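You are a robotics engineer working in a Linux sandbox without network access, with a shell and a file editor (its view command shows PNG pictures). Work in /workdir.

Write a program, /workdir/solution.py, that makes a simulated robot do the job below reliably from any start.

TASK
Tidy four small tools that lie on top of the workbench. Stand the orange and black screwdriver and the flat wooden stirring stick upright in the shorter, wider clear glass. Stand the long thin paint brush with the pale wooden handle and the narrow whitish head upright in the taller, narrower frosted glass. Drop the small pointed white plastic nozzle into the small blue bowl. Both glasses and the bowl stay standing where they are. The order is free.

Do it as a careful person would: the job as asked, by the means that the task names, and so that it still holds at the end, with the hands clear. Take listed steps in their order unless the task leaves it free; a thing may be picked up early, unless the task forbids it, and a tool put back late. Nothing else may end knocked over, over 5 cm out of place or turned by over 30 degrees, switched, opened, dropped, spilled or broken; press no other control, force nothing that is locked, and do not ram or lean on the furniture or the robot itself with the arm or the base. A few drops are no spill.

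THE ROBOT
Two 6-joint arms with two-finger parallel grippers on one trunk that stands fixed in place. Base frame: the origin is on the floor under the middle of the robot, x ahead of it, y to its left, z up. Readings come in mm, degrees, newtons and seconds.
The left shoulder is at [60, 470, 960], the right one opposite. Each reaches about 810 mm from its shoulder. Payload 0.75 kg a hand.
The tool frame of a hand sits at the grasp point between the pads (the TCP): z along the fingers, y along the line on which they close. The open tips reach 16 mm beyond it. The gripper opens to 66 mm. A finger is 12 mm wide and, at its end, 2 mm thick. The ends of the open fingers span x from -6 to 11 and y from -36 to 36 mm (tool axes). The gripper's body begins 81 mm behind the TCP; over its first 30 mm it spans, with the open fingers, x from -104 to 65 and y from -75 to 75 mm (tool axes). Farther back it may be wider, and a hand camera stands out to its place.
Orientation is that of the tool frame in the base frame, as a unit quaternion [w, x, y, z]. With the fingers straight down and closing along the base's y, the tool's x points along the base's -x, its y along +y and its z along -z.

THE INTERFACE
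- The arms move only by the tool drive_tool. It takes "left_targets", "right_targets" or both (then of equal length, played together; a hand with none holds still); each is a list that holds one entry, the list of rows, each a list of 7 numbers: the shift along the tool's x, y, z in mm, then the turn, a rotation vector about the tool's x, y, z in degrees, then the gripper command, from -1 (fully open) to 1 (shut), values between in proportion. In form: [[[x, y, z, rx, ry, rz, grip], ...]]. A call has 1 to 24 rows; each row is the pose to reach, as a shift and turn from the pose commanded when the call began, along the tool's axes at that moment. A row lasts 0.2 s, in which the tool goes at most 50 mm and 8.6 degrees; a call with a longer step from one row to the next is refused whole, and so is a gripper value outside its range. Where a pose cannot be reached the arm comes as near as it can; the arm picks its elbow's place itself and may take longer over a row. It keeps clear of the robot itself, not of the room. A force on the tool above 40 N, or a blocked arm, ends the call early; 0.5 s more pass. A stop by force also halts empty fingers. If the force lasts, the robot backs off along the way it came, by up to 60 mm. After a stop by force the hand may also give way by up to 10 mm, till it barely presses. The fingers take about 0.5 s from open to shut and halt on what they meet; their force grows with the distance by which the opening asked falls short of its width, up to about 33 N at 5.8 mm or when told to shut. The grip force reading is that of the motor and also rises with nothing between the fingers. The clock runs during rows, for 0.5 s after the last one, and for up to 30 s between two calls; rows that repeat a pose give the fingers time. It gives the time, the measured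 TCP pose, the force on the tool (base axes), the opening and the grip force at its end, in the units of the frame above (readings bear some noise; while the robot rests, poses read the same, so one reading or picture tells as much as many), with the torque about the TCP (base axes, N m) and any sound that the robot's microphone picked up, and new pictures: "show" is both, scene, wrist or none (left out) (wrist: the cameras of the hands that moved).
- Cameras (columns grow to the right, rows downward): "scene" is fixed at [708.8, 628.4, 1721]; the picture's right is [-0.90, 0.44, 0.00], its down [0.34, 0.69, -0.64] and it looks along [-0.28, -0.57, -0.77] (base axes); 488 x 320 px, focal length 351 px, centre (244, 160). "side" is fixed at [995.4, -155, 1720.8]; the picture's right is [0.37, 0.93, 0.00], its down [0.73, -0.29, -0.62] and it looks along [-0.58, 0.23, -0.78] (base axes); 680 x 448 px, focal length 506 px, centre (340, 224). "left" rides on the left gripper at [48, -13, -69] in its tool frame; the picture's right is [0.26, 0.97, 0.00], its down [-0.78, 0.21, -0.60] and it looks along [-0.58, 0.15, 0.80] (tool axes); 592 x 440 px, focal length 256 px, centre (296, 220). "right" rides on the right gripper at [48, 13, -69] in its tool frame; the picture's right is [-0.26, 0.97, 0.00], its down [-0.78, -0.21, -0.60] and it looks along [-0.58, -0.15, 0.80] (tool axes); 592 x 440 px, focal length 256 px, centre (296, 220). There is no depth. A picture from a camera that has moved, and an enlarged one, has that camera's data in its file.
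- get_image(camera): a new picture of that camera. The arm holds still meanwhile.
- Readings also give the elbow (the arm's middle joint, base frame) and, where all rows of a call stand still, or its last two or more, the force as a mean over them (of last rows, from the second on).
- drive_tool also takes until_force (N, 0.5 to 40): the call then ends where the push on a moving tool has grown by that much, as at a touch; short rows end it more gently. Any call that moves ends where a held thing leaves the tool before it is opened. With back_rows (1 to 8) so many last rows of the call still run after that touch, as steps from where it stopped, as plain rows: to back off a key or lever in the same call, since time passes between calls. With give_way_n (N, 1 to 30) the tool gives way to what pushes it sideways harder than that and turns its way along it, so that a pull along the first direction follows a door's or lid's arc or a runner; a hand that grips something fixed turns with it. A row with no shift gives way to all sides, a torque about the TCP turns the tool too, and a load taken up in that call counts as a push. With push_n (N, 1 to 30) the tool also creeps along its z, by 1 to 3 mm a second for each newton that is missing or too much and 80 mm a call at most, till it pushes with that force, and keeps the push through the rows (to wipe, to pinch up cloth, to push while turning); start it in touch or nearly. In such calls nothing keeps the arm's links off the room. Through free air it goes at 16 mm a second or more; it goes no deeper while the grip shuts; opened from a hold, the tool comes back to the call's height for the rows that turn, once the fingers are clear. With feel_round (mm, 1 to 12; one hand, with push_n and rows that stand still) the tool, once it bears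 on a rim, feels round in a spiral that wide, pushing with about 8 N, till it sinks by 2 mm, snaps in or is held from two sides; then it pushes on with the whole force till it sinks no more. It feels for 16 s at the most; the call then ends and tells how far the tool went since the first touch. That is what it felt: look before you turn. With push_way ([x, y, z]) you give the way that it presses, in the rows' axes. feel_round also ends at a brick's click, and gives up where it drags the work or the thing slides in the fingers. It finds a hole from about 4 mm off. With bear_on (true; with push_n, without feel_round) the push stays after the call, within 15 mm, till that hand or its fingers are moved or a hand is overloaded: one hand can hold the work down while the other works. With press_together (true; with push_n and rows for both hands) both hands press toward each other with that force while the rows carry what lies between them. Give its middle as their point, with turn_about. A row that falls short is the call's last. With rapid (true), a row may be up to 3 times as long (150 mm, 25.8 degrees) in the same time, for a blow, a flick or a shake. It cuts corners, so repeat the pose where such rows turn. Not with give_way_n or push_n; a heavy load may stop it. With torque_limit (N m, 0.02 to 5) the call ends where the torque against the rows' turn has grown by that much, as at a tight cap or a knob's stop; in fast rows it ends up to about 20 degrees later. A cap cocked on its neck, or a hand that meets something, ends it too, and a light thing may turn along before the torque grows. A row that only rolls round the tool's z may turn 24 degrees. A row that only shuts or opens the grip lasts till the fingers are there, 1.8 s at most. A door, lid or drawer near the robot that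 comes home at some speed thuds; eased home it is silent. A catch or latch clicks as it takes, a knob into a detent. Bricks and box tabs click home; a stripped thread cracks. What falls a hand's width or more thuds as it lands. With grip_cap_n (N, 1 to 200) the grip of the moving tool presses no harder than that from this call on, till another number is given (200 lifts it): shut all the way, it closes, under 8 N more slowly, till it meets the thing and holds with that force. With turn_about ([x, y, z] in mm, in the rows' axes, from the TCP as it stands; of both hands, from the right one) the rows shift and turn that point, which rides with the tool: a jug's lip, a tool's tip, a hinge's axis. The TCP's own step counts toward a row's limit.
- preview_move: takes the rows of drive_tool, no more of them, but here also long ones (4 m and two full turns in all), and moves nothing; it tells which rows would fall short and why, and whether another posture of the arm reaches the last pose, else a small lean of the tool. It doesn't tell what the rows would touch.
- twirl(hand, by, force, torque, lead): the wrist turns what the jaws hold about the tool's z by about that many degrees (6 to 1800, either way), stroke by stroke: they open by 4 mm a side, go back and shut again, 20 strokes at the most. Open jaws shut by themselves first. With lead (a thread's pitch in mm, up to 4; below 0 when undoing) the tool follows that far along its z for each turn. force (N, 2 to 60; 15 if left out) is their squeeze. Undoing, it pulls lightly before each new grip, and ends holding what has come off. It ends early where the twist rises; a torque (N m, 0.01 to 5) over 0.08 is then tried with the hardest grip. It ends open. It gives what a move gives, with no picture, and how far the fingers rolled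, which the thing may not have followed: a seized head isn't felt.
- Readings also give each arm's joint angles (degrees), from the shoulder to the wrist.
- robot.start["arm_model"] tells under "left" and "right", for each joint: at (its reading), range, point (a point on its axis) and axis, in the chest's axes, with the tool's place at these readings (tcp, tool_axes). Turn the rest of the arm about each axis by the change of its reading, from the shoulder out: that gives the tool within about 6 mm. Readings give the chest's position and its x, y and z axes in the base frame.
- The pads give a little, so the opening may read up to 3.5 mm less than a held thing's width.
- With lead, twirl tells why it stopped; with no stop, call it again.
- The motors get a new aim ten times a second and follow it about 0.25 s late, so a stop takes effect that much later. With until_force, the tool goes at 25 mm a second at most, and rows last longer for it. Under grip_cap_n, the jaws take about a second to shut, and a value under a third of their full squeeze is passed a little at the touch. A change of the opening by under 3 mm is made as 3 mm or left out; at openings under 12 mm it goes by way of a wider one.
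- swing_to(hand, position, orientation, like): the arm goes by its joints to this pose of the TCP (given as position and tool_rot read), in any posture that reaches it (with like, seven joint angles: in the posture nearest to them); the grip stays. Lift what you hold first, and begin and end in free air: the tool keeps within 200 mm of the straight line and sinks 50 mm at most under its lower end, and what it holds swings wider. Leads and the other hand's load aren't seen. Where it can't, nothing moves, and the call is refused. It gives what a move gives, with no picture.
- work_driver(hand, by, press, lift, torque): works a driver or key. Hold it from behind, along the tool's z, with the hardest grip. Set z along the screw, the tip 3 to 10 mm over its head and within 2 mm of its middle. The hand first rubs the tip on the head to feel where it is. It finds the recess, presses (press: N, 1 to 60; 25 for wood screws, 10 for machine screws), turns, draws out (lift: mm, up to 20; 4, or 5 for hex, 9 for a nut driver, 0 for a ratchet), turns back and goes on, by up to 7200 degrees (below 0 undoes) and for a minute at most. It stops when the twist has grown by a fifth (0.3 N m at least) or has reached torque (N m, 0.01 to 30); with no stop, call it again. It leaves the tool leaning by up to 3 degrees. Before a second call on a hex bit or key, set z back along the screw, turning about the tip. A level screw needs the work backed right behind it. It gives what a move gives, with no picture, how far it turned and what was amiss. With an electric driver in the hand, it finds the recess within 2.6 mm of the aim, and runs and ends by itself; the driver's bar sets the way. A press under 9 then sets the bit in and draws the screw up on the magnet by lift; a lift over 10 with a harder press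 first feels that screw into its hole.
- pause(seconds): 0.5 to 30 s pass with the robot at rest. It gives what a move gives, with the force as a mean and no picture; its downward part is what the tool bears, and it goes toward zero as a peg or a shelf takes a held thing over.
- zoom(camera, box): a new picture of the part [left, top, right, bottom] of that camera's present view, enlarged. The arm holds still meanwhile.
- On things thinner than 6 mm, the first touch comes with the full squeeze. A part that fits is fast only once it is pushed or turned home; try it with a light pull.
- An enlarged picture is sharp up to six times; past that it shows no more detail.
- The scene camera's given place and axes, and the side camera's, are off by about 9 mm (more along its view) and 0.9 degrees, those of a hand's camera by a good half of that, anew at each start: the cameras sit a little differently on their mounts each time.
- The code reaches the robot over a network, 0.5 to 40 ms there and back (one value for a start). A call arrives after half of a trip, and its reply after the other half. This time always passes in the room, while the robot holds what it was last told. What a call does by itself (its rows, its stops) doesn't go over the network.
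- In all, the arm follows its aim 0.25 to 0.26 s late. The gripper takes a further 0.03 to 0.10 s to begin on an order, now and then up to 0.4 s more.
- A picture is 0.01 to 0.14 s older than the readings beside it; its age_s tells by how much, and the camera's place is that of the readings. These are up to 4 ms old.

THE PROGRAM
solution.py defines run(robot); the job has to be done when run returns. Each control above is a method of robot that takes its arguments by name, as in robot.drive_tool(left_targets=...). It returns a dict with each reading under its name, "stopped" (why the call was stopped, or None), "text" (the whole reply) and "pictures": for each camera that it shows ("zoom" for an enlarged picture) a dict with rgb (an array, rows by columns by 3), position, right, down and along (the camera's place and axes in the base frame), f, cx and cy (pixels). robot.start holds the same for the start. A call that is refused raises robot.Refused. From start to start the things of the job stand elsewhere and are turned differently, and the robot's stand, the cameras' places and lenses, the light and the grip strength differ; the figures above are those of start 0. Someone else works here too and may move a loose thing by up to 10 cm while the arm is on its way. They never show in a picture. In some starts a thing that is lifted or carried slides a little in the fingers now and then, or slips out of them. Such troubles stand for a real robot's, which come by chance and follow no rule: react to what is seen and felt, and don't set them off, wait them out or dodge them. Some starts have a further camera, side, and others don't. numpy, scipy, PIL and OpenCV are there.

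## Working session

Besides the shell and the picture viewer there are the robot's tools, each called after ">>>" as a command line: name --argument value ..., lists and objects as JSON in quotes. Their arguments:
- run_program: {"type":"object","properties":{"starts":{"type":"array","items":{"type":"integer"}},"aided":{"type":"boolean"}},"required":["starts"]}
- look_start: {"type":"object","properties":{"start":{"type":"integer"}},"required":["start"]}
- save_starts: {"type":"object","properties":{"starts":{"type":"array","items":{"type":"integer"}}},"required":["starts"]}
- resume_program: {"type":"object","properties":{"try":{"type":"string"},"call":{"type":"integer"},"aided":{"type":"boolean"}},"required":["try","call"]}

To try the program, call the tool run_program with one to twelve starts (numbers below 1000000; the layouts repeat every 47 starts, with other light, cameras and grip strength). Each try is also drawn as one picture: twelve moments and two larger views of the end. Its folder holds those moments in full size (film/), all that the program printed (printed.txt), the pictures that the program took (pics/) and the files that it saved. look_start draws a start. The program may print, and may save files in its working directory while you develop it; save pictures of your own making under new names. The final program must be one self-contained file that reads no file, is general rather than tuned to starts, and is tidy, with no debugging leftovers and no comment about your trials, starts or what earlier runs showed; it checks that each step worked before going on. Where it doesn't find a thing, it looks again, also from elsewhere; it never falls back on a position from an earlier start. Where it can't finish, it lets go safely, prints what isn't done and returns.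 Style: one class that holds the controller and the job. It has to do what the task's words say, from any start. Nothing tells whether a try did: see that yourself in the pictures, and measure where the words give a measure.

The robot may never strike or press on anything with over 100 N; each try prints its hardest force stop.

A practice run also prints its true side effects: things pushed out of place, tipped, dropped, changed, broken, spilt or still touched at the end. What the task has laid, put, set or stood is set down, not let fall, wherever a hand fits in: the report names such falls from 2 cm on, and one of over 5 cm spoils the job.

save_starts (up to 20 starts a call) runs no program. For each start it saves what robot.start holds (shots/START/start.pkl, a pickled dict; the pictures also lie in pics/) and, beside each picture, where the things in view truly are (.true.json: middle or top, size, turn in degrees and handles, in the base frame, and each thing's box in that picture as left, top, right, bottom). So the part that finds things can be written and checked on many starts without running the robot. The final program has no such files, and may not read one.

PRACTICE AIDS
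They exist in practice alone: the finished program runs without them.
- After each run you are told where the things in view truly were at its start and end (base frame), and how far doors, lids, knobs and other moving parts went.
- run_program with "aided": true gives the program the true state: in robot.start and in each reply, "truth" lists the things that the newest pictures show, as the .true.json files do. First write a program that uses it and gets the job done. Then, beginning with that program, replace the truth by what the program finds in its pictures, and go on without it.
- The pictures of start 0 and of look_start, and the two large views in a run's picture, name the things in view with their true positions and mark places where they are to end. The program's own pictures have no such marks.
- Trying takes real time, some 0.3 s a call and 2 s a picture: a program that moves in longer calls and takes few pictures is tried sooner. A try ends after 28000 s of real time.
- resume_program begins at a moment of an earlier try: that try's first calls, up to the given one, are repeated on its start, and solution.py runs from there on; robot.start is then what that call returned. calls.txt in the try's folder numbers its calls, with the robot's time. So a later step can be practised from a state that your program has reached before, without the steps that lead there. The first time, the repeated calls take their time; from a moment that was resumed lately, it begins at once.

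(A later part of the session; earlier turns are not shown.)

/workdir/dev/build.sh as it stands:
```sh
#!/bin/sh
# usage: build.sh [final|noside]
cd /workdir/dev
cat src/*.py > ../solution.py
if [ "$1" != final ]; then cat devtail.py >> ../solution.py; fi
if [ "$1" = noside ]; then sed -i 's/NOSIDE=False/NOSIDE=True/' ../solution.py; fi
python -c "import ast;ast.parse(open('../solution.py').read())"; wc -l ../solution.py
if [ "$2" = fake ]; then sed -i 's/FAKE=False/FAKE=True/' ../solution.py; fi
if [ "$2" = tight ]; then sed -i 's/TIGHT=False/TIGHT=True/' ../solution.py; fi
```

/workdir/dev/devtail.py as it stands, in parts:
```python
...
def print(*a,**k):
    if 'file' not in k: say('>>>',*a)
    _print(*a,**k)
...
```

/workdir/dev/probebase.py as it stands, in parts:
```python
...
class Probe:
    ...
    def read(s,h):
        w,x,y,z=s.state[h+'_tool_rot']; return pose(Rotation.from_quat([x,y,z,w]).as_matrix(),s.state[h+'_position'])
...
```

```bash
cd /workdir; cat dev/src/10_geometry.py dev/src/20_cameras.py
```

```text
"""Puts four small tools on a workbench away: three upright into two glasses, and a nozzle into a bowl.

The cameras' views are aligned on the bench's grain, which also shows how far each soft arm is from its readings.
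Things are found by fitting their shapes and colours to these views. One hand carries a tool while the other one
watches it go in, and after every step the whole bench is looked over anew. Lengths are in mm, angles in degrees.
"""
from contextlib import suppress
from itertools import combinations, product
from types import SimpleNamespace as Record

import cv2
import numpy as np
from scipy.optimize import least_squares
from scipy.spatial import cKDTree
from scipy.spatial.transform import Rotation

UP = np.array([0.0, 0.0, 1.0])
HANDS = ("left", "right")
BENCH_HEIGHT = 880.0  # nominal; refined from the pictures
FULL_OPENING = 66.0
TIP_REACH = 16.0  # of the fingertips beyond the grasp point
JOINTS = [0, 1, 3, 4, 5, 6]  # the third of the seven listed joints does not move
POINTING_AHEAD = np.array([[0.0, 0.0, 1.0], [0.0, 1.0, 0.0], [-1.0, 0.0, 0.0]])


# ---------------------------------------------------------------- poses and arms

def norm(v):
    return np.linalg.norm(v, axis=-1)


def unit(v):
    v = np.asarray(v, float)
    return v / (norm(v)[..., None] + 1e-12)


def heading(degrees):
    """Level unit vectors at these angles from the base's x."""
    a = np.radians(degrees)
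    return np.stack([np.cos(a), np.sin(a), np.zeros_like(a)], -1)


def ring(centre, radius):
    return centre + radius * heading(np.arange(0.0, 360, 90))


def turn(vector):
    """Rotation matrices of rotation vectors in degrees."""
    return Rotation.from_rotvec(vector, degrees=True).as_matrix()


def turn_of(matrix):
    return Rotation.from_matrix(matrix).as_rotvec(degrees=True)


def pose(rotation, position):
    """4 x 4 poses; both arguments may carry leading dimensions."""
    rotation, position = np.asarray(rotation, float), np.asarray(position, float)
    result = np.zeros(np.broadcast_shapes(rotation.shape[:-2], position.shape[:-1]) + (4, 4))
    result[..., :3, :3], result[..., :3, 3], result[..., 3, 3] = rotation, position, 1
    return result


def shifted(frame, shift):
    return pose(frame[..., :3, :3], frame[..., :3, 3] + shift)


def backed(tool, distance):
    """Tool poses drawn back along the fingers."""
    return shifted(tool, -np.asarray(distance)[..., None] * tool[..., :3, 2])


def placed(frame, points):
    """Points (n, 3) given in a frame, or in each of many, in the base frame."""
    return points @ np.swapaxes(frame[..., :3, :3], -1, -2) + frame[..., None, :3, 3]


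def axes(z, x):
    """Rotation whose z axis is z and whose x axis is as near to x as can be."""
    z, x = np.broadcast_arrays(unit(z), x)
    y = unit(np.cross(z, x))
    return np.stack([np.cross(y, z), y, z], -1)


def gap(a, b):
    """Distance and angle between two poses."""
    return norm(b[:3, 3] - a[:3, 3]), norm(turn_of(a[:3, :3].T @ b[:3, :3]))


def between(a, b, fractions):
    """Poses on the straight way from a to b."""
    fractions = np.asarray(fractions, float)[:, None]
    rotation = a[:3, :3] @ turn(fractions * turn_of(a[:3, :3].T @ b[:3, :3]))
    return pose(rotation, a[:3, 3] + fractions * (b[:3, 3] - a[:3, 3]))


def other_hand(hand):
    return HANDS[hand == HANDS[0]]


def arm_from_model(model, chest):
    point, at = np.array(model["point"]) + chest, np.array(model["at"])
    upper, sign = point[3] - point[1], np.sign(model["axis"][0][2])
    return Record(shoulder=point[1], upper=norm(upper), fore=norm(point[5] - point[3]),
                  hand=norm(np.array(model["tcp"]) + chest - point[5]),
                  rise=np.degrees(np.arctan2(upper[2], upper @ heading(sign * at[0]))) + at[1],
                  sign=sign, range=np.array(model["range"])[JOINTS])


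def forearm_axes(arm, q):
    angles = np.stack([arm.sign * q[..., 0], q[..., 1] + q[..., 2] - 90], -1)
    matrix = Rotation.from_euler("ZY", angles.reshape(-1, 2), degrees=True).as_matrix()
    return matrix.reshape(q.shape[:-1] + (3, 3))


def forward(arm, q):
    """Tool pose, elbow and wrist at the joint angles q (..., 6)."""
    rise = np.radians(arm.rise - q[..., 1:2])
    elbow = arm.shoulder + arm.upper * (heading(arm.sign * q[..., 0]) * np.cos(rise) + UP * np.sin(rise))
    forearm = forearm_axes(arm, q)
    wrist = elbow + arm.fore * forearm[..., 0]
    angles = (q[..., 3:] * [arm.sign, 1, arm.sign]).reshape(-1, 3)
    bend = Rotation.from_euler("XYX", angles, degrees=True).as_matrix().reshape(forearm.shape)
    rotation = forearm @ bend @ POINTING_AHEAD
    return pose(rotation, wrist + arm.hand * rotation[..., 2]), elbow, wrist


def inverse(arm, tool):
    """Joint angles (elbow up, wrist bent forward) for tool poses; NaN where the arm is too short."""
    wrist = tool[..., :3, 3] - arm.hand * tool[..., :3, 2] - arm.shoulder
    reach = norm(wrist)
    with np.errstate(invalid="ignore"):
        above = np.degrees(np.arccos((reach ** 2 + arm.upper ** 2 - arm.fore ** 2) / (2 * reach * arm.upper)))
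        below = np.degrees(np.arccos((reach ** 2 + arm.fore ** 2 - arm.upper ** 2) / (2 * reach * arm.fore)))
    slope = np.degrees(np.arcsin(wrist[..., 2] / reach))
    q = np.zeros(reach.shape + (6,))
    q[..., 0] = arm.sign * np.degrees(np.arctan2(wrist[..., 1], wrist[..., 0]))
    q[..., 1] = arm.rise - slope - above
    q[..., 2] = 90 - q[..., 1] - slope + below
    m = np.swapaxes(forearm_axes(arm, np.nan_to_num(q)), -1, -2) @ tool[..., :3, :3] @ POINTING_AHEAD.T
    q[..., 3] = arm.sign * np.degrees(np.arctan2(m[..., 1, 0], -m[..., 2, 0]))
    q[..., 4] = np.degrees(np.arccos(np.clip(m[..., 0, 0], -1, 1)))
    q[..., 5] = arm.sign * np.degrees(np.arctan2(m[..., 0, 1], m[..., 0, 2]))
    return q


def joint_room(arm, q):
    """Degrees left to the nearest joint limit, a straight wrist or (two millimetres for one) a stretched arm."""
    to_limit = np.minimum(q - arm.range[:, 0], arm.range[:, 1] - q).min(-1)
    bend = np.radians(np.maximum(q[..., 2] - 90 + arm.rise, 0))
    to_stretched = ((arm.upper + arm.fore) * (1 - np.cos(bend / 2)) - 3) / 2
    return np.nan_to_num(np.min([to_limit, to_stretched, q[..., 4] - 10], 0), nan=-90)


def friction_lead(arm, q, way):
    """How far (degrees) a command must run ahead of each joint that last moved the given way."""
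    load = np.clip(norm((forward(arm, q)[2] - arm.shoulder)[..., :2]) - 330, -50, 280)[..., None]
    band = np.array([0.15, 0.7, 0.4, 0.15, 0.3, 0.15]) + load * np.array([0, 0.0025, 0, 0, 0, 0])
    sag = np.array([0, 0.2, 0, 0, 0.2, 0]) + load * np.array([0, 0.006, 0, 0, 0, 0])
    return way * band - sag


def eased(waypoints, arm, speed):
    """Rows of joint angles through the waypoints, starting and ending gently."""
    dense = np.concatenate([np.linspace(a, b, 12, endpoint=False) for a, b in zip(waypoints, waypoints[1:])]
                           + [waypoints[-1:]])
    tools = forward(arm, dense)[0]
    turns = norm(turn_of(np.swapaxes(tools[:-1, :3, :3], 1, 2) @ tools[1:, :3, :3]))
    steps = np.max([norm(np.diff(tools[:, :3, 3], axis=0)) / speed, turns * 5.5 / speed,
                    np.abs(np.diff(dense, axis=0)).max(1) * 4 / speed], 0)
    covered = np.concatenate([[0], np.cumsum(steps + 1e-6)])
    pace = np.ones(int(covered[-1]) + 1 + 2 * (covered[-1] > 1))
    pace[[0, -1]] = 0.4
    marks = np.cumsum(pace) / pace.sum() * covered[-1]
    return np.stack([np.interp(marks, covered, column) for column in dense.T], -1)


# ---------------------------------------------------------------- cameras, aligned on the bench's grain

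MAP_CORNER, MAP_SHAPE = np.array([150.0, -400.0]), (800, 1050)  # top view of the bench, 1 mm a pixel
PATCH = 40


def view_of(name, picture, frame=None):
    """A picture with its camera's pose (columns: right, down, along): as the robot gives it, and as believed."""
    rotation = Rotation.from_matrix(np.column_stack([picture["right"], picture["down"], picture["along"]]))
    given = pose(rotation.as_matrix(), picture["position"])
    view = Record(name=name, rgb=np.asarray(picture["rgb"]), given=given, frame=given if frame is None else frame,
                  f=picture["f"], centre=np.array([picture["cx"], picture["cy"]]) - 0.5, cache={})
    view.wood = wood_colour(view)
    return view


def project(view, points, frame=None):
    """Pixels and depths of points in the base frame."""
    frame = view.frame if frame is None else frame
    local = (points - frame[:3, 3]) @ frame[:3, :3]
    return local[..., :2] / np.maximum(local[..., 2:], 1) * view.f + view.centre, local[..., 2]


def on_level(view, pixels, height, frame=None):
    """Where the rays of these pixels meet a level plane."""
    frame = view.frame if frame is None else frame
    local = np.concatenate([(pixels - view.centre) / view.f, np.ones(pixels.shape[:-1] + (1,))], -1)
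    ray = local @ frame[:3, :3].T
    return frame[:3, 3] + ray * (height - frame[2, 3]) / np.minimum(ray[..., 2:], -1e-3)


def inside(view, pixels, margin=0):
    rows, columns = view.rgb.shape[:2]
    return np.all((pixels >= margin) & (pixels <= np.array([columns, rows]) - 1 - margin), -1)


def lookup(image, pixels):
    """Interpolated image values at pixels (..., 2); zero outside the picture."""
    flat = pixels.reshape(-1, 2).astype(np.float32)
    padded = np.concatenate([flat, np.zeros((1024 - len(flat) % 1024, 2), np.float32)]).reshape(-1, 1024, 2)
    values = cv2.remap(image, padded, None, cv2.INTER_LINEAR)
    return values.reshape((-1,) + image.shape[2:])[:len(flat)].reshape(pixels.shape[:-1] + image.shape[2:])


def blur(image, sigma):
    return cv2.GaussianBlur(image, (0, 0), sigma)


def map_points(cells, height):
    """Base-frame points of map cells (row, column)."""
    cells = np.asarray(cells, float)
    return np.concatenate([cells + MAP_CORNER, np.full(cells.shape[:-1] + (1,), height)], -1)


def shades(rgb):
    """Logarithmic lightness, yellowness and redness."""
    r, g, b = np.moveaxis(np.log(np.asarray(rgb, np.float32) + 8), -1, 0)
    return np.stack([(r + g + b) / 3, (r + g) / 2 - b, r - g], -1)


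def wood_colour(view):
    """The bench's shade in this picture: the commonest light, yellowish one where the bench may be."""
    cells = np.mgrid[150:MAP_SHAPE[0]:8, 150:MAP_SHAPE[1] - 100:8].reshape(2, -1).T
    pixels, depth = project(view, map_points(cells, BENCH_HEIGHT))
    seen = shades(lookup(view.rgb, pixels[inside(view, pixels) & (depth > 20)]))
    seen = seen[(seen[:, 0] > 4.5) & (seen[:, 1] > 0.15) & (seen[:, 1] < 0.8) & (seen[:, 2] > 0.02)]
    if len(seen) < 20:
        return np.array([5.2, 0.4, 0.16], np.float32)
    return np.median(seen[seen[:, 0] >= np.percentile(seen[:, 0], 30)], 0)


def top_view(view, height):
    """The bench's fine grain and paint spots from above, with a weight that is zero where hidden."""
    if "grain" not in view.cache:
        off = shades(blur(view.rgb, 0.8)) - view.wood
        bench = (off[..., 0] > -0.45) & (off[..., 1] < 0.25) & (np.abs(off[..., 2] - 0.3 * off[..., 1]) < 0.1)
        light = np.log(view.rgb[..., 1].astype(np.float32) + view.rgb[..., 2] + 10)
        view.cache["grain"] = light, cv2.erode(bench.astype(np.float32), np.ones((5, 5)))
    to_camera = np.linalg.inv(view.frame)[:3] @ np.array(
        [[0, 1, MAP_CORNER[0]], [1, 0, MAP_CORNER[1]], [0, 0, height], [0, 0, 1]])
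    lens = np.array([[view.f, 0, view.centre[0]], [0, view.f, view.centre[1]], [0, 0, 1]])
    light, bench = (cv2.warpPerspective(image, lens @ to_camera, MAP_SHAPE[::-1],
                                        flags=cv2.INTER_LINEAR | cv2.WARP_INVERSE_MAP)
                    for image in view.cache["grain"])
    rows, columns = np.ogrid[:MAP_SHAPE[0], :MAP_SHAPE[1]]
    depth = (to_camera[2, 0] * columns + to_camera[2, 1] * rows + to_camera[2, 2]).astype(np.float32)
    pixel_area = depth * depth * depth / np.float32(view.f ** 2 * (view.frame[2, 3] - height))
    bench = ((bench > 0.99) & (depth > 20) & (pixel_area < 9)).astype(np.float32)
    fine, coarse = (blur(light * bench, s) / (blur(bench, s) + 1e-4) for s in (0.9, 4))
    return np.clip(fine - coarse, -0.07, 0.07) * bench, bench / (1 + pixel_area * pixel_area)


def match_patches(top, reference, radius, most=220):
    """Cells of a top view, and the cells of the reference where the same grain lies."""
    (grain, weight), (known, known_weight) = top, reference
    half = PATCH // 2
    filled = cv2.blur((weight > 0).astype(np.float32), (PATCH, PATCH))
    stride = int(np.clip(np.sqrt(np.sum((filled > 0.7) & (known_weight > 0)) / most), 8, 40))
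    edge = half + radius
    cells = np.mgrid[edge:MAP_SHAPE[0] - edge:stride, edge:MAP_SHAPE[1] - edge:stride].reshape(2, -1).T
    pairs = []
    for row, column in cells[(filled[tuple(cells.T)] > 0.7) & (known_weight[tuple(cells.T)] > 0)]:
        patch = grain[row - half:row + half + 1, column - half:column + half + 1]
        window = known[row - edge:row + edge + 1, column - edge:column + edge + 1]
        score = cv2.matchTemplate(window, patch, cv2.TM_CCORR_NORMED)
        i, j = np.unravel_index(np.argmax(score), score.shape)
        if score[i, j] > 0.3 and 0 < min(i, j) and max(i, j) < 2 * radius:
            s = score[i - 1:i + 2, j - 1:j + 2]
            slope = np.array([s[2, 1] - s[0, 1], s[1, 2] - s[1, 0]]) / 2
            bend = np.array([s[2, 1] + s[0, 1], s[1, 2] + s[1, 0]]) - 2 * s[1, 1]
            if bend.max() < -0.012:
                pairs.append([row, column, *(np.array([row + i, column + j]) - radius - slope / bend)])
    pairs = np.array(pairs, float).reshape(-1, 4)
    return pairs[:, :2], pairs[:, 2:]


def agreeing(cells, others, tolerance):
    """Marks the matches that one view of a plane explains."""
    if len(cells) < 8:
        return np.zeros(len(cells), bool)
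    warp, marks = cv2.findHomography(cells, others, cv2.RANSAC, tolerance, maxIters=20000, confidence=0.999)
    return np.zeros(len(cells), bool) if warp is None else marks.ravel() > 0


def nudged(frame, change):
    """A pose turned about its own origin (degrees) and shifted (mm), in base axes."""
    return pose(turn(change[:3]) @ frame[:3, :3], frame[:3, 3] + change[3:6])


def softened(errors):
    """Residuals whose squares grow only logarithmically."""
    return np.sign(errors) * np.sqrt(np.log1p(errors ** 2))


def align(view, bench_map, height):
    """Corrects the view's pose so that its grain falls on the map; returns the number of matches."""
    start, best = view.frame, (0, view.frame)
    retries = [sign * axis for axis in np.eye(3) * 4 for sign in (1, -1)]
    for radius, change in [(14, np.zeros(3)), (55, np.zeros(3))] + [(35, turned) for turned in retries]:
        view.frame = pose(turn(change) @ start[:3, :3], start[:3, 3])
        for reach, tolerance in ((radius, 2.5), (9, 1.5), (4, 1.0)):
            cells, others = match_patches(top_view(view, height), bench_map, reach)
            good = agreeing(cells, others, tolerance)
            if good.sum() < 10:
                break
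            pixels, depth = project(view, map_points(cells[good], height))
            targets, noise = map_points(others[good], height), 0.5 + 0.4 * view.f / depth[:, None]

            def misfit(x):
                errors = (project(view, targets, nudged(start, x))[0] - pixels) / noise
                return np.concatenate([softened(errors).ravel(), x[:3] / 3, x[3:] / 6])

            guess = np.concatenate([turn_of(view.frame[:3, :3] @ start[:3, :3].T), (view.frame - start)[:3, 3]])
            view.frame = nudged(start, least_squares(misfit, guess, method="lm").x)
        else:
            shift, angle = gap(view.given, view.frame)
            if shift < 60 and angle < 12 and good.sum() > best[0]:
                best = good.sum(), view.frame
            if best[0] >= 35 and good.mean() > 0.55:
                break
    view.frame = best[1]
    return best[0]


def merge(tops):
    total = sum(weight for _, weight in tops)
    return sum(grain * weight for grain, weight in tops) / (total + 1e-6), total


def adjust(views, height):
    """Fits the poses of all views, and the bench's height, to each other and to the given poses."""
    tops, links = [top_view(view, height) for view in views], []
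    for i, first in enumerate(views):
        for j, second in enumerate(views[:i]):
            cells, others = match_patches(tops[i], tops[j], 8, most=90)
            good = agreeing(cells, others, 1.2)
            if good.sum() >= 12:
                pixels, depth = project(second, map_points(others[good], height))
                links.append((i, j, project(first, map_points(cells[good], height))[0], pixels,
                              0.5 + 0.6 * second.f / depth[:, None]))
    doubt = np.array([[2.5] * 3 + [6.0] * 3 if view.name in HANDS else [0.55] * 3 + [6.0] * 3 for view in views])

    def misfit(x):
        changes = x[:-1].reshape(-1, 6)
        frames = [nudged(view.given, change) for view, change in zip(views, changes)]
        parts = [(changes / doubt).ravel(), [(x[-1] - BENCH_HEIGHT) / 3]]
        for i, j, pixels, others, noise in links:
            seen = project(views[j], on_level(views[i], pixels, x[-1], frames[i]), frames[j])[0]
            parts.append(softened((seen - others) / noise).ravel())
        return np.concatenate(parts)

    guess = [[*turn_of(v.frame[:3, :3] @ v.given[:3, :3].T), *(v.frame - v.given)[:3, 3]] for v in views]
    x = least_squares(misfit, np.append(guess, height), method="lm", max_nfev=1500).x
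    for view, change in zip(views, x[:-1].reshape(-1, 6)):
        view.frame = nudged(view.given, change)
    return x[-1]


def stitch(tiles):
    """One view from enlarged pictures that a camera took at the same enlargement, each with its own exposure."""
    centre = np.max([tile.centre for tile in tiles], 0)
    corners = [np.round(centre - tile.centre).astype(int) + 1 for tile in tiles]
    rows, columns = tiles[0].rgb.shape[:2]
    right, bottom = np.max(corners, 0)
    rgb = np.zeros((bottom + rows, right + columns, 3), np.float32)
    for tile, (left, top) in zip(tiles, corners):
        old = np.concatenate([rgb[top:top + rows, left - 1], rgb[top - 1, left:left + columns]])
        new = np.concatenate([tile.rgb[:, 0], tile.rgb[0]])
        weight = (old * new) ** 2 * (new < 252)  # the seam is to vanish where it is as light as the bench
        rgb[top:top + rows, left:left + columns] = tile.rgb * (np.sum(weight * old) + 1) / (np.sum(weight * new) + 1)
    view = Record(**{**vars(tiles[0]), "rgb": rgb[1:, 1:].copy(), "centre": centre, "cache": {}})
    view.wood = wood_colour(view)
    return view


def measured_mount(views, mount):
    """A hand camera's pose in the tool frame, from where its views show the open fingertips."""
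    light = np.max([view.rgb[..., 1] / np.exp(view.wood[0]) for view in views], 0)
    _, labels, patches, _ = cv2.connectedComponentsWithStats((light < 0.55).astype(np.uint8))
    pixels = np.argwhere((labels > 0) & (patches[labels, cv2.CC_STAT_AREA] > 5000))[:, ::-1]
    fingers = []
    for side in (1, -1):
        corners = np.array([[x, side * y, TIP_REACH] for x in (-6, 6) for y in (33, 35)])
        tip, root = project(views[0], np.array([corners.mean(0), [0, side * 36, -15]]), mount)[0]
        ways = heading(np.degrees(np.arctan2(*(tip - root)[::-1])) + np.arange(-40, 41, 10))[:, :2].T
        near = pixels[norm(pixels - tip) < 70]
        if len(near) == 0:
            return None
        fingers.append((corners, ways, (near @ ways).max(0) + 0.5))

    def misfit(shift):
        reaches = [(project(views[0], corners, shifted(mount, shift))[0] @ ways).max(0) - seen
                   for corners, ways, seen in fingers]
        return np.concatenate([*reaches, shift / 6])

    fit = least_squares(misfit, np.zeros(3))
    return shifted(mount, fit.x) if np.abs(fit.fun).max() < 4 else None
```

```bash
cd /workdir; cat dev/src/40_planning.py
```

```text
# ---------------------------------------------------------------- where a hand may go

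HOVER = 90.0  # a hand's distance before it goes for a thing, and after it lets go
SLIDE_HEIGHT = 10.0  # at which a thing is drawn aside, if it cannot be lifted straight
# Kinds of grips: the opening, places along the thing (the best first), the hand's slants toward its top, rolls
# about it, and an extra cost for those that are meant for tight spots alone.
GRIPS = {
    "nozzle": [(40, (11,), (0, -15, 15, -30, 30, -45, 45), (0, -10, 10, -20, 20)),
               (28, (11, 16), (0, -15, 15, -30, 30, -45, 45), (0, -15, 15, -30, 30), 12)],
    "stick": [(48, (175, 155, 195, 220, 245, 140), (10, 0, 20, 30, 40, -15, -30), (0,)),
              (42, (268, 256, 235, 210), (30, 20, 40, 50), (0,), 12)],
    "screwdriver": [(28, (121, 133), (20, 10, 0, 30, 40, -10, -20), (0, -10, 10, -20, 20)),
                    (56, (90, 60, 35), (0, 15, -15, -30), (0, -10, 10, -20, 20))],
    "brush": [(44, (142, 136, 150, 165, 185, 240), (20, 10, 0, 30, 40), (0, -15, 15, -30, 30)),
              (52, (112, 90), (0, 15, 30, -15, -30), (0, -15, 15, -30, 30))],
}
PRESS = {"stick": 3.0, "nozzle": 1.0}  # how far beyond the touch of the bench the fingertips are sent
DETOUR = 25.0  # the cost of laying a tool down elsewhere to grip it anew
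SQUEEZE = {"nozzle": 14}  # newtons, for what must not be gripped hard
LEANS = {  # ranges of a thing's lean in its glass (degrees) and of its foot's shift the same way
    "screwdriver": ((1, 4), (5, 7)), "stick": ((-2, 9), (0, 20)), "brush": ((3, 5), (-4, -2))}


def hand_balls(opening):
    """Centres and radii of balls that cover the gripper, in the tool frame."""
    finger = [(0, 1, 10, 6), (0, 4, -1, 9), (-6, 8, -17, 10), (6, 8, -17, 10), (-12, 12, -38, 13), (13, 12, -38, 14),
              (-12, 12, -60, 15), (13, 12, -60, 16)]
    return np.array([(x, side * (opening / 2 + y), z, r) for x, y, z, r in finger for side in (1, -1)]
                    + [(0, y, -89, 25) for y in (-56, -28, 0, 28, 56)]
                    + [(45, 0, -82, 28), (-50, 0, -108, 24), (-86, 0, -118, 38), (-10, 0, -122, 34),
                       (0, 0, -162, 36), (0, 0, -200, 42)])


def arm_balls(arm, q, opening, load=None):
    """Centres (..., n, 3) and radii of balls that cover an arm and what it holds; the fingertips come first."""
    tool, elbow, wrist = forward(arm, q)
    hand, steps = hand_balls(opening), np.linspace(0.2, 1, 5)[:, None]
    centres = [placed(tool @ arm.error, hand[:, :3]), wrist[..., None, :] + steps * (elbow - wrist)[..., None, :],
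               arm.shoulder + steps * (elbow - arm.shoulder)[..., None, :]]
    radii = [hand[:, 3], np.full(10, 45.0)]
    if load:
        shape = SHAPES[load.name]
        along = np.linspace(shape.radii[0], shape.length - shape.radii[-1], int(shape.length / 15))
        centres.append(placed(tool @ arm.error @ load.frame, along[:, None] * UP))
        radii.append(np.interp(along, shape.heights, shape.radii))
    return np.concatenate(centres, -2), np.concatenate(radii)


def clearance(room, centres, radii):
    """The least distance from balls to the things, the other arm and (but for the fingertips) the bench."""
    to_things = np.minimum(room.things.query(centres, distance_upper_bound=110)[0], 110)
    to_arm = np.minimum(room.arm.query(centres, distance_upper_bound=160)[0], 160) - 45
    to_bench = centres[..., 2] - room.height + 40 * (np.arange(len(radii)) < 8)
    return (np.min([to_things, to_arm, to_bench], 0) - radii).min(-1)


def strain(arm, q):
    """A cost that grows near the joints' limits and with a straight elbow, whose friction reads as a large force."""
    spare = joint_room(arm, q)
    return np.where(spare > 1, (6 / np.maximum(spare, 1)) ** 2 + (np.maximum(56 - q[..., 2], 0) / 10) ** 2, np.inf)


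def awkwardness(room, arm, tools, opening, load=None, wanted=8.0):
    """A cost for each tool pose (as it would read) that grows near joint limits and obstacles."""
    q = inverse(arm, tools)
    cost = strain(arm, q)
    reached = np.isfinite(cost)
    if reached.any():
        free = clearance(room, *arm_balls(arm, q[reached], opening, load))
        cost[reached] += np.where(free > 1, (wanted / np.maximum(free, 1)) ** 2, np.inf)
    return cost


def hidden_share(eyes, points, centres, radii):
    """The share of the sight lines from eyes (..., 3) to points that balls (..., n, 3) cut."""
    sight = (points - eyes[..., None, :])[..., None, :]
    to_ball = (centres - eyes[..., None, :])[..., None, :, :]
    share = np.clip((to_ball * sight).sum(-1) / (sight * sight).sum(-1), 0, 1)[..., None]
    return (norm(to_ball - share * sight) < radii).any(-1).mean(-1)


def route(room, arm, goal, opening, load, random):
    """Joint waypoints that bow around obstacles to a goal, and the least clearance on the way."""
    steps = np.linspace(0, 1, 31)[:, None]
    direct, bows = arm.aim + steps * (goal - arm.aim), np.sin(np.pi * steps * [1, 2, 3])
    scale = np.outer([1, 0.5, 0.25], [12, 16, 16, 20, 20, 25])
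    mean, scatter, best = np.zeros((3, 6)), scale, (np.inf, direct, -np.inf)
    for attempt in range(12):
        bends = np.concatenate([mean[None], mean + scatter * random.standard_normal((70, 3, 6))])
        paths = direct + bows @ bends
        free = clearance(room, *arm_balls(arm, paths, opening, load))
        spare = np.minimum(joint_room(arm, paths), 8)
        spare -= np.minimum(spare[:, :1], spare[:, -1:])
        cost = (np.square(np.maximum(45 - free, 0) / 10).mean(1) + np.square(np.maximum(12 - free.min(1), 0)) / 10
                + np.square(np.minimum(spare, 0)).sum(1) / 10 + np.square(bends / scale).sum((1, 2)) / 100)
        order = np.argsort(cost)
        if cost[order[0]] < best[0]:
            best = cost[order[0]], paths[order[0]], free[order[0], 1:].min() - min(free[order[0], 0], 0)
        if best[0] < 0.05 or (attempt >= 5 and best[2] > 15):
            break
        mean, scatter = bends[order[:8]].mean(0), 0.4 * scatter + 0.6 * bends[order[:8]].std(0)
    return best[1][1:], best[2]


def fingertips(opening):
    return np.array([(x, y, TIP_REACH) for x in (-6, 6) for y in (-opening / 2, opening / 2)])


def grips(name, frame, height, opening, places, slants, rolls, extra=0):
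    """Tool poses in a lying thing's frame that pinch it, and what each costs."""
    place, slant, roll, side = (a.ravel() for a in np.meshgrid(places, slants, rolls, (1, -1)))
    fingers = -heading(roll) * np.cos(np.radians(slant))[:, None] - UP * np.sin(np.radians(slant))[:, None]
    grip = pose(axes(fingers, side[:, None] * UP), place[:, None] * UP)
    sunk = height + (name != "stick") - placed(frame @ grip, fingertips(opening))[..., 2].min(1)
    back = np.maximum(sunk / -(frame @ grip)[:, 2, 2], 0)
    grip, body = backed(grip, back), hand_balls(opening)[16:]
    cost = extra + ((place - GRIPS[name][0][1][0]) / 60) ** 2 + ((slant - slants[0]) / 40) ** 2 + (roll / 30) ** 2
    if name != "nozzle":  # the hand's camera had better look toward the foot
        cost += 1.0 * (side < 0)
    if name == "stick":  # the fingertips must get beyond its middle plane
        cost[placed(grip, fingertips(opening))[..., 0].min(1) > 0.5] = np.inf
    else:
        cost += (np.maximum(back - 10, 0) / 2) ** 2
    touching = cKDTree(skin(SHAPES[name])).query(placed(grip, body[:, :3]))[0] < body[:, 3]
    return grip, np.where(touching.any(1), np.inf, cost)


def lifting(room, arm, tool, load):
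    """The cost of lifting a gripped thing, and the shift by which it is first drawn out from under an overhang."""
    slides = np.vstack([np.zeros(3)] + [distance * heading(np.arange(0.0, 360, 45)) for distance in (20, 45)])
    upward = shifted(backed(tool, [45, HOVER]), slides[:, None])
    low, benchless = backed(tool, SLIDE_HEIGHT), Record(things=room.things, arm=room.arm, height=0)
    cost = 0.3 * awkwardness(benchless, arm, upward, load.opening, load).mean(1)
    cost[1:] += 1 + norm(slides[1:]) / 20 + awkwardness(benchless, arm, shifted(low, slides[1:]), load.opening, load)
    cost[1:] += 0.3 * awkwardness(benchless, arm, shifted(low, slides[1:] / 2), load.opening)
    return cost.min(), slides[np.argmin(cost)]


def beside(name, frame, points):
    """How far points lie outside a round thing's side."""
    local = placed(np.linalg.inv(frame), points)
    return norm(local[..., :2]) - np.interp(local[..., 2], SHAPES[name].heights, SHAPES[name].radii)


def rests(name, random, sharing):
    """Frames, relative to its glass or bowl, in which a thing may be let go, and what each costs.

    sharing gives the frames of the tools that are in there already."""
    shape, home, count = SHAPES[name], HOMES[name], 15000 if name == "nozzle" else 5000
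    way, spin = heading(random.uniform(0, 360, count)), random.normal(size=(count, 3))
    if name == "nozzle":
        slope, over = random.uniform(-1.5, 1.5, count), random.uniform(9, 24, count)
        axis, aside = unit(way + np.outer(slope, UP)), random.normal(0, 9, (count, 3)) * [1, 1, 0]
        lowest = np.minimum(-shape.radii[0], shape.length * axis[:, 2] - shape.radii[-1])
        frames = pose(axes(axis, spin), aside - 22 * axis * [1, 1, 0] + np.outer(FLOORS[home] + over - lowest, UP))
        return frames, (slope / 1.2) ** 2 + (over / 18) ** 2 + (norm(aside) / 25) ** 2
    lean, shift = (random.uniform(*limits, (count, 1)) for limits in LEANS[name])
    across = way * random.choice([-1, 1], (count, 1)) + 0.25 * spin if shape.flat else spin
    frames = pose(axes(UP + way * np.tan(np.radians(lean)), across), UP * (FLOORS[home] + 1) + way * shift)
    cost = np.zeros(count)
    if name == "screwdriver":  # it leaves the robot's side of the glass to the stick
        cost += 1 - way[:, 0]
    if shape.flat:
        edges = placed(frames, np.array([(x, y, z) for x in (-2.5, 2.5) for y in (-12, 0, 12) for z in (0, 40, 80)]))
        cost += (np.maximum(beside(home, np.eye(4), edges).max(1) + WALL + 7, 0) / 3.5) ** 2
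        for other, frame in sharing.items():
            cost += np.square(np.maximum(7 - beside(other, frame, edges), 0) / 5).reshape(count, -1, 3).max(1).mean(1)
    best = np.argsort(cost)[:600 if shape.flat else 2000]
    return frames[best], cost[best]


def raised(name, frames, share=1.0):
    """A thing's frames on the way from its rest (share 0) to where it is clear above its glass or bowl (1)."""
    rise = share * (SHAPES[HOMES[name]].length - FLOORS[HOMES[name]] + 38)
    return shifted(frames, rise * (UP if name == "nozzle" else frames[..., :3, 2]))


def leaving(name, tools):
    """Where a hand goes when it has let go: up out of the bowl, or back from an upright thing."""
    return raised(name, tools) if name == "nozzle" else backed(tools, HOVER)


def is_inside(name, frame, home):
    """Whether a tool lies in the bowl, or stands upright on the floor of its glass."""
    if name == "nozzle":
        middle = middle_of(name, frame) - home[:3, 3]
        return norm(middle[:2]) < 45 and middle[2] < 40
    foot = frame[:3, 3] - home[:3, 3]
    return norm(foot[:2]) < 30 and foot[2] < FLOORS[HOMES[name]] + 20 and frame[2, 2] > 0.8
```

```bash
cd /workdir/dev; cat src/*.py > /tmp/final.py; awk 'length>120{print FILENAME": "FNR}' /tmp/final.py; python - <<'E'
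import ast,re,collections
src=open('/tmp/final.py').read(); t=ast.parse(src)
names=collections.Counter()
for n in ast.walk(t):
    if isinstance(n,ast.Name) and isinstance(n.ctx,ast.Load): names[n.id]+=1
    if isinstance(n,ast.Attribute) and isinstance(n.ctx,ast.Load): names[n.attr]+=1
for n in ast.walk(t):
    if isinstance(n,(ast.FunctionDef,ast.ClassDef)) and not names[n.name]: print('unused def',n.name)
    if isinstance(n,ast.Name) and isinstance(n.ctx,ast.Store) and not names[n.id] and n.id!='_': print('unused name',n.id,n.lineno)
    if isinstance(n,ast.Attribute) and isinstance(n.ctx,ast.Store) and not names[n.attr]: print('unused attr',n.attr,n.lineno)
    if isinstance(n,(ast.Import,ast.ImportFrom)):
        for a in n.names:
            if not names[a.asname or a.name]: print('unused import',a.name)
    if isinstance(n,ast.FunctionDef):
        loads={m.id for m in ast.walk(n) if isinstance(m,ast.Name) and isinstance(m.ctx,ast.Load)}
        for a in n.args.args:
            if a.arg not in loads: print('unused arg',n.name,a.arg)
        for m in ast.walk(n):
            if isinstance(m,ast.Name) and isinstance(m.ctx,ast.Store) and m.id not in loads and m.id!='_': print('unused local',n.name,m.id)
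print(re.findall(r'open\(|truth|pickle|\bstart \d',src))
E
sh build.sh noside; python -c "print([(s,s%47) for s in (1507,1511,1518,1525,1533)])"
```

```text
unused def __init__
[]
1868 ../solution.py
[(1507, 3), (1511, 7), (1518, 14), (1525, 21), (1533, 29)]
```

>>> run_program --starts '[1507,1511,1518,1525,1533]' --aided true

```text
start 1507: the program ran to its end; ended at 430 s after 384 calls; force stops 0; side effects: none; picture: runs/033_start1507/film.png
truly, at the start (base frame, mm): sash brush middle [460.0, 310.0, 922.0], turned -178.0 degrees; frosted glass middle [648.0, 188.0, 938.0], turned -114.0 degrees; cross screwdriver middle [403.0, 77.0, 895.0], turned 78.0 degrees; drinking glass middle [608.0, 16.0, 929.0], turned 26.0 degrees; stirring stick middle [553.0, -68.0, 882.0], turned -4.0 degrees; cartridge nozzle middle [471.0, -175.0, 887.0], turned 0.0 degrees; small bowl middle [639.0, -188.0, 902.0], turned 91.0 degrees; cordless driver bit middle [420.0, 362.0, 908.0], turned to -0.5 degrees (shut 0.0, open 360.0)
truly, at the end (base frame, mm): sash brush middle [629.0, 192.0, 1028.0], turned 100.0 degrees; frosted glass middle [648.0, 188.0, 938.0], turned -114.0 degrees; cross screwdriver middle [617.0, 34.0, 992.0], turned 87.0 degrees; drinking glass middle [608.0, 16.0, 929.0], turned 26.0 degrees; stirring stick middle [574.0, -2.0, 1030.0], turned 27.0 degrees; cartridge nozzle middle [636.0, -196.0, 892.0], turned -128.0 degrees; small bowl middle [639.0, -188.0, 902.0], turned 91.0 degrees; cordless driver bit middle [420.0, 362.0, 908.0], turned to -0.5 degrees (shut 0.0, open 360.0); cordless driver trigger middle [497.0, 426.0, 909.0], slid to -0.0 (shut 0.0, open 8.0); battery pack A middle [507.0, 543.0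, 911.0], turned -170.0 degrees; cordless driver middle [510.0, 434.0, 909.0], turned -170.0 degrees; battery pack A latch middle [548.0, 553.0, 911.0], turned to 0.0 degrees (shut 0.0, open 60.0); cordless driver direction switch middle [546.0, 348.0, 907.0], slid to 0.0 (shut 0.0, open 14.0)
truly, parts that move: cordless driver bit turns from 0 (shut) to 360 (open) degrees: -0.5 at the start, -0.5 to -0.5 on the way, -0.5 at the end; cordless driver direction switch slides from 0 (shut) to 14 (open) mm: 0 at the start, 0 to 0 on the way, 0 at the end; cordless driver trigger slides from 0 (shut) to 8 (open) mm: -0 at the start, -0 to -0 on the way, -0 at the end; battery pack A latch turns from 0 (shut) to 60 (open) degrees: 0 at the start, 0 to 0 on the way, 0 at the end; heat gun switch slides from 0 (shut) to 14 (open) mm: 0 at the start, 0 to 0 on the way, 0 at the end
the stick has been moved
the stick meets something on its way down
looking again for nozzle
the nozzle is in the bowl
the screwdriver is in the clear glass
the stick is in the clear glass
the brush is in the frosted glass

start 1511: the program ran to its end; ended at 346 s after 316 calls; force stops 0; side effects: none; picture: runs/033_start1511/film.png
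truly, at the start (base frame, mm): sash brush middle [409.0, 360.0, 922.0], turned -178.0 degrees; frosted glass middle [628.0, 295.0, 938.0], turned -47.0 degrees; cross screwdriver middle [363.0, 178.0, 895.0], turned -49.0 degrees; drinking glass middle [588.0, 158.0, 929.0], turned -77.0 degrees; stirring stick middle [500.0, -32.0, 882.0], turned -175.0 degrees; cartridge nozzle middle [346.0, -144.0, 887.0], turned 0.0 degrees; small bowl middle [505.0, -162.0, 902.0], turned 59.0 degrees; cordless driver bit middle [370.0, 412.0, 908.0], turned to -0.5 degrees (shut 0.0, open 360.0); cordless driver direction switch middle [496.0, 398.0, 907.0], slid to 0.0 (shut 0.0, open 14.0)
truly, at the end (base frame, mm): sash brush middle [611.0, 302.0, 1028.0], turned 26.0 degrees; frosted glass middle [628.0, 295.0, 938.0], turned -47.0 degrees; cross screwdriver middle [592.0, 157.0, 993.0], turned 180.0 degrees; drinking glass middle [588.0, 158.0, 929.0], turned -77.0 degrees; stirring stick middle [548.0, 164.0, 1028.0], turned 171.0 degrees; cartridge nozzle middle [519.0, -174.0, 889.0], turned -130.0 degrees; small bowl middle [505.0, -162.0, 902.0], turned 59.0 degrees; cordless driver bit middle [370.0, 412.0, 908.0], turned to -0.5 degrees (shut 0.0, open 360.0); cordless driver middle [459.0, 485.0, 909.0], turned -170.0 degrees; battery pack A middle [457.0, 593.0, 911.0], turned -170.0 degrees; cordless driver direction switch middle [496.0, 398.0, 907.0], slid to 0.0 (shut 0.0, open 14.0); battery pack A latch middle [497.0, 603.0, 911.0], turned to 0.0 degrees (shut 0.0, open 60.0)
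truly, parts that move: cordless driver bit turns from 0 (shut) to 360 (open) degrees: -0.5 at the start, -0.5 to -0.5 on the way, -0.5 at the end; cordless driver direction switch slides from 0 (shut) to 14 (open) mm: 0 at the start, 0 to 0 on the way, 0 at the end; cordless driver trigger slides from 0 (shut) to 8 (open) mm: -0 at the start, -0 to -0 on the way, -0 at the end; battery pack A latch turns from 0 (shut) to 60 (open) degrees: 0 at the start, 0 to 0 on the way, 0 at the end; heat gun switch slides from 0 (shut) to 14 (open) mm: 0 at the start, 0 to 0 on the way, 0 at the end
the nozzle is in the bowl
the screwdriver is in the clear glass
the stick is in the clear glass
the brush is in the frosted glass

start 1518: the program ran to its end; ended at 351 s after 376 calls; force stops 0; side effects: none; picture: runs/033_start1518/film.png
truly, at the start (base frame, mm): sash brush middle [459.0, 360.0, 922.0], turned -178.0 degrees; frosted glass middle [608.0, 343.0, 938.0], turned -89.0 degrees; cross screwdriver middle [401.0, 137.0, 895.0], turned 96.0 degrees; drinking glass middle [518.0, 70.0, 929.0], turned 124.0 degrees; stirring stick middle [520.0, -10.0, 882.0], turned 0.0 degrees; cartridge nozzle middle [377.0, -164.0, 887.0], turned -140.0 degrees; small bowl middle [652.0, -142.0, 902.0], turned -79.0 degrees; cordless driver bit middle [420.0, 412.0, 908.0], turned to -0.5 degrees (shut 0.0, open 360.0); cordless driver direction switch middle [546.0, 398.0, 907.0], slid to 0.0 (shut 0.0, open 14.0); cordless driver trigger middle [497.0, 476.0, 909.0], slid to -0.0 (shut 0.0, open 8.0); cordless driver middle [509.0, 485.0, 909.0], turned -170.0 degrees
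truly, at the end (base frame, mm): sash brush middle [593.0, 329.0, 1027.0], turned 122.0 degrees; frosted glass middle [608.0, 343.0, 938.0], turned -89.0 degrees; cross screwdriver middle [521.0, 71.0, 993.0], turned 176.0 degrees; drinking glass middle [518.0, 70.0, 929.0], turned 125.0 degrees; stirring stick middle [478.0, 75.0, 1028.0], turned -7.0 degrees; cartridge nozzle middle [642.0, -146.0, 894.0], turned -152.0 degrees; small bowl middle [652.0, -142.0, 902.0], turned -79.0 degrees; cordless driver bit middle [420.0, 412.0, 908.0], turned to -0.5 degrees (shut 0.0, open 360.0); cordless driver trigger middle [497.0, 476.0, 909.0], slid to -0.0 (shut 0.0, open 8.0); cordless driver middle [509.0, 485.0, 909.0], turned -170.0 degrees; battery pack A middle [507.0, 593.0, 911.0], turned -170.0 degrees; cordless driver direction switch middle [546.0, 398.0, 907.0], slid to 0.0 (shut 0.0, open 14.0); battery pack A latch middle [547.0, 603.0, 911.0], turned to 0.0 degrees (shut 0.0, open 60.0)
truly, parts that move: cordless driver bit turns from 0 (shut) to 360 (open) degrees: -0.5 at the start, -0.5 to -0.5 on the way, -0.5 at the end; cordless driver direction switch slides from 0 (shut) to 14 (open) mm: 0 at the start, 0 to 0 on the way, 0 at the end; cordless driver trigger slides from 0 (shut) to 8 (open) mm: -0 at the start, -0 to -0 on the way, -0 at the end; battery pack A latch turns from 0 (shut) to 60 (open) degrees: 0 at the start, 0 to 0 on the way, 0 at the end; heat gun switch slides from 0 (shut) to 14 (open) mm: 0 at the start, 0 to 0 on the way, 0 at the end
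the frosted glass is not where it was
the nozzle is in the bowl
the screwdriver is in the clear glass
the stick is in the clear glass
the brush is in the frosted glass

start 1525: the program ran to its end; ended at 337 s after 291 calls; force stops 0; side effects: none; picture: runs/033_start1525/film.png
truly, at the start (base frame, mm): sash brush middle [409.0, 360.0, 922.0], turned -178.0 degrees; frosted glass middle [477.0, 244.0, 938.0], turned 20.0 degrees; cross screwdriver middle [470.0, 150.0, 895.0], turned 0.0 degrees; drinking glass middle [548.0, 67.0, 929.0], turned -42.0 degrees; stirring stick middle [374.0, -15.0, 882.0], turned -177.0 degrees; cartridge nozzle middle [405.0, -168.0, 887.0], turned 74.0 degrees; small bowl middle [669.0, -152.0, 902.0], turned -59.0 degrees; cordless driver bit middle [370.0, 412.0, 908.0], turned to -0.5 degrees (shut 0.0, open 360.0); cordless driver direction switch middle [496.0, 398.0, 907.0], slid to 0.0 (shut 0.0, open 14.0); cordless driver trigger middle [447.0, 476.0, 909.0], slid to -0.0 (shut 0.0, open 8.0); cordless driver middle [459.0, 485.0, 909.0], turned -170.0 degrees
truly, at the end (base frame, mm): sash brush middle [493.0, 256.0, 1027.0], turned 117.0 degrees; frosted glass middle [477.0, 244.0, 938.0], turned 20.0 degrees; cross screwdriver middle [561.0, 84.0, 993.0], turned 63.0 degrees; drinking glass middle [548.0, 67.0, 929.0], turned -42.0 degrees; stirring stick middle [511.0, 66.0, 1030.0], turned -178.0 degrees; cartridge nozzle middle [670.0, -161.0, 891.0], turned -161.0 degrees; small bowl middle [669.0, -152.0, 902.0], turned -59.0 degrees; cordless driver bit middle [370.0, 412.0, 908.0], turned to -0.5 degrees (shut 0.0, open 360.0); cordless driver trigger middle [447.0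, 476.0, 909.0], slid to -0.0 (shut 0.0, open 8.0); cordless driver middle [459.0, 485.0, 909.0], turned -170.0 degrees; battery pack A middle [457.0, 593.0, 911.0], turned -170.0 degrees; cordless driver direction switch middle [496.0, 398.0, 907.0], slid to 0.0 (shut 0.0, open 14.0); battery pack A latch middle [497.0, 603.0, 911.0], turned to 0.0 degrees (shut 0.0, open 60.0)
truly, parts that move: cordless driver bit turns from 0 (shut) to 360 (open) degrees: -0.5 at the start, -0.5 to -0.5 on the way, -0.5 at the end; cordless driver direction switch slides from 0 (shut) to 14 (open) mm: 0 at the start, 0 to 0 on the way, 0 at the end; cordless driver trigger slides from 0 (shut) to 8 (open) mm: -0 at the start, -0 to -0 on the way, -0 at the end; battery pack A latch turns from 0 (shut) to 60 (open) degrees: 0 at the start, 0 to 0 on the way, 0 at the end; heat gun switch slides from 0 (shut) to 14 (open) mm: 0 at the start, 0 to 0 on the way, 0 at the end
the nozzle is in the bowl
the screwdriver is in the clear glass
the stick is in the clear glass
the brush is in the frosted glass

start 1533: the program ran to its end; ended at 444 s after 362 calls; force stops 0; side effects: none; picture: runs/033_start1533/film.png
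truly, at the start (base frame, mm): sash brush middle [410.0, 357.0, 931.0], turned -179.0 degrees; frosted glass middle [632.0, 292.0, 938.0], turned 84.0 degrees; cross screwdriver middle [469.0, 232.0, 895.0], turned -16.0 degrees; drinking glass middle [446.0, 86.0, 929.0], turned 20.0 degrees; stirring stick middle [372.0, -13.0, 882.0], turned 0.0 degrees; cartridge nozzle middle [451.0, -122.0, 887.0], turned 74.0 degrees; small bowl middle [684.0, -156.0, 902.0], turned 99.0 degrees; cordless driver bit middle [370.0, 412.0, 908.0], turned to -0.5 degrees (shut 0.0, open 360.0); cordless driver direction switch middle [496.0, 398.0, 907.0], slid to 0.0 (shut 0.0, open 14.0); cordless driver trigger middle [447.0, 476.0, 909.0], slid to -0.0 (shut 0.0, open 8.0); cordless driver middle [459.0, 485.0, 909.0], turned -170.0 degrees
truly, at the end (base frame, mm): sash brush middle [634.0, 311.0, 1028.0], turned 116.0 degrees; frosted glass middle [632.0, 292.0, 938.0], turned 84.0 degrees; cross screwdriver middle [454.0, 90.0, 993.0], turned 36.0 degrees; drinking glass middle [446.0, 86.0, 929.0], turned 20.0 degrees; stirring stick middle [408.0, 80.0, 1030.0], turned 9.0 degrees; cartridge nozzle middle [678.0, -148.0, 894.0], turned 162.0 degrees; small bowl middle [684.0, -156.0, 902.0], turned 99.0 degrees; cordless driver bit middle [370.0, 412.0, 908.0], turned to -0.5 degrees (shut 0.0, open 360.0); cordless driver trigger middle [447.0, 476.0, 909.0], slid to -0.0 (shut 0.0, open 8.0); cordless driver middle [459.0, 485.0, 909.0], turned -170.0 degrees; battery pack A middle [457.0, 593.0, 911.0], turned -170.0 degrees; cordless driver direction switch middle [496.0, 398.0, 907.0], slid to 0.0 (shut 0.0, open 14.0); battery pack A latch middle [497.0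, 603.0, 911.0], turned to 0.0 degrees (shut 0.0, open 60.0)
truly, parts that move: cordless driver bit turns from 0 (shut) to 360 (open) degrees: -0.5 at the start, -0.5 to -0.5 on the way, -0.5 at the end; cordless driver direction switch slides from 0 (shut) to 14 (open) mm: 0 at the start, 0 to 0 on the way, 0 at the end; cordless driver trigger slides from 0 (shut) to 8 (open) mm: -0 at the start, -0 to -0 on the way, -0 at the end; battery pack A latch turns from 0 (shut) to 60 (open) degrees: 0 at the start, 0 to 0 on the way, 0 at the end; heat gun switch slides from 0 (shut) to 14 (open) mm: 0 at the start, 0 to 0 on the way, 0 at the end
the right hand was stopped: stopped in row 6 (right hand): the held thing left the tool; the commanded pose is now the measured one
the left hand was stopped: stopped in row 9 (left hand): the held thing left the tool; the commanded pose is now the measured one
the nozzle is in the bowl
the screwdriver is in the clear glass
the stick is in the clear glass
the brush is in the frosted glass
```

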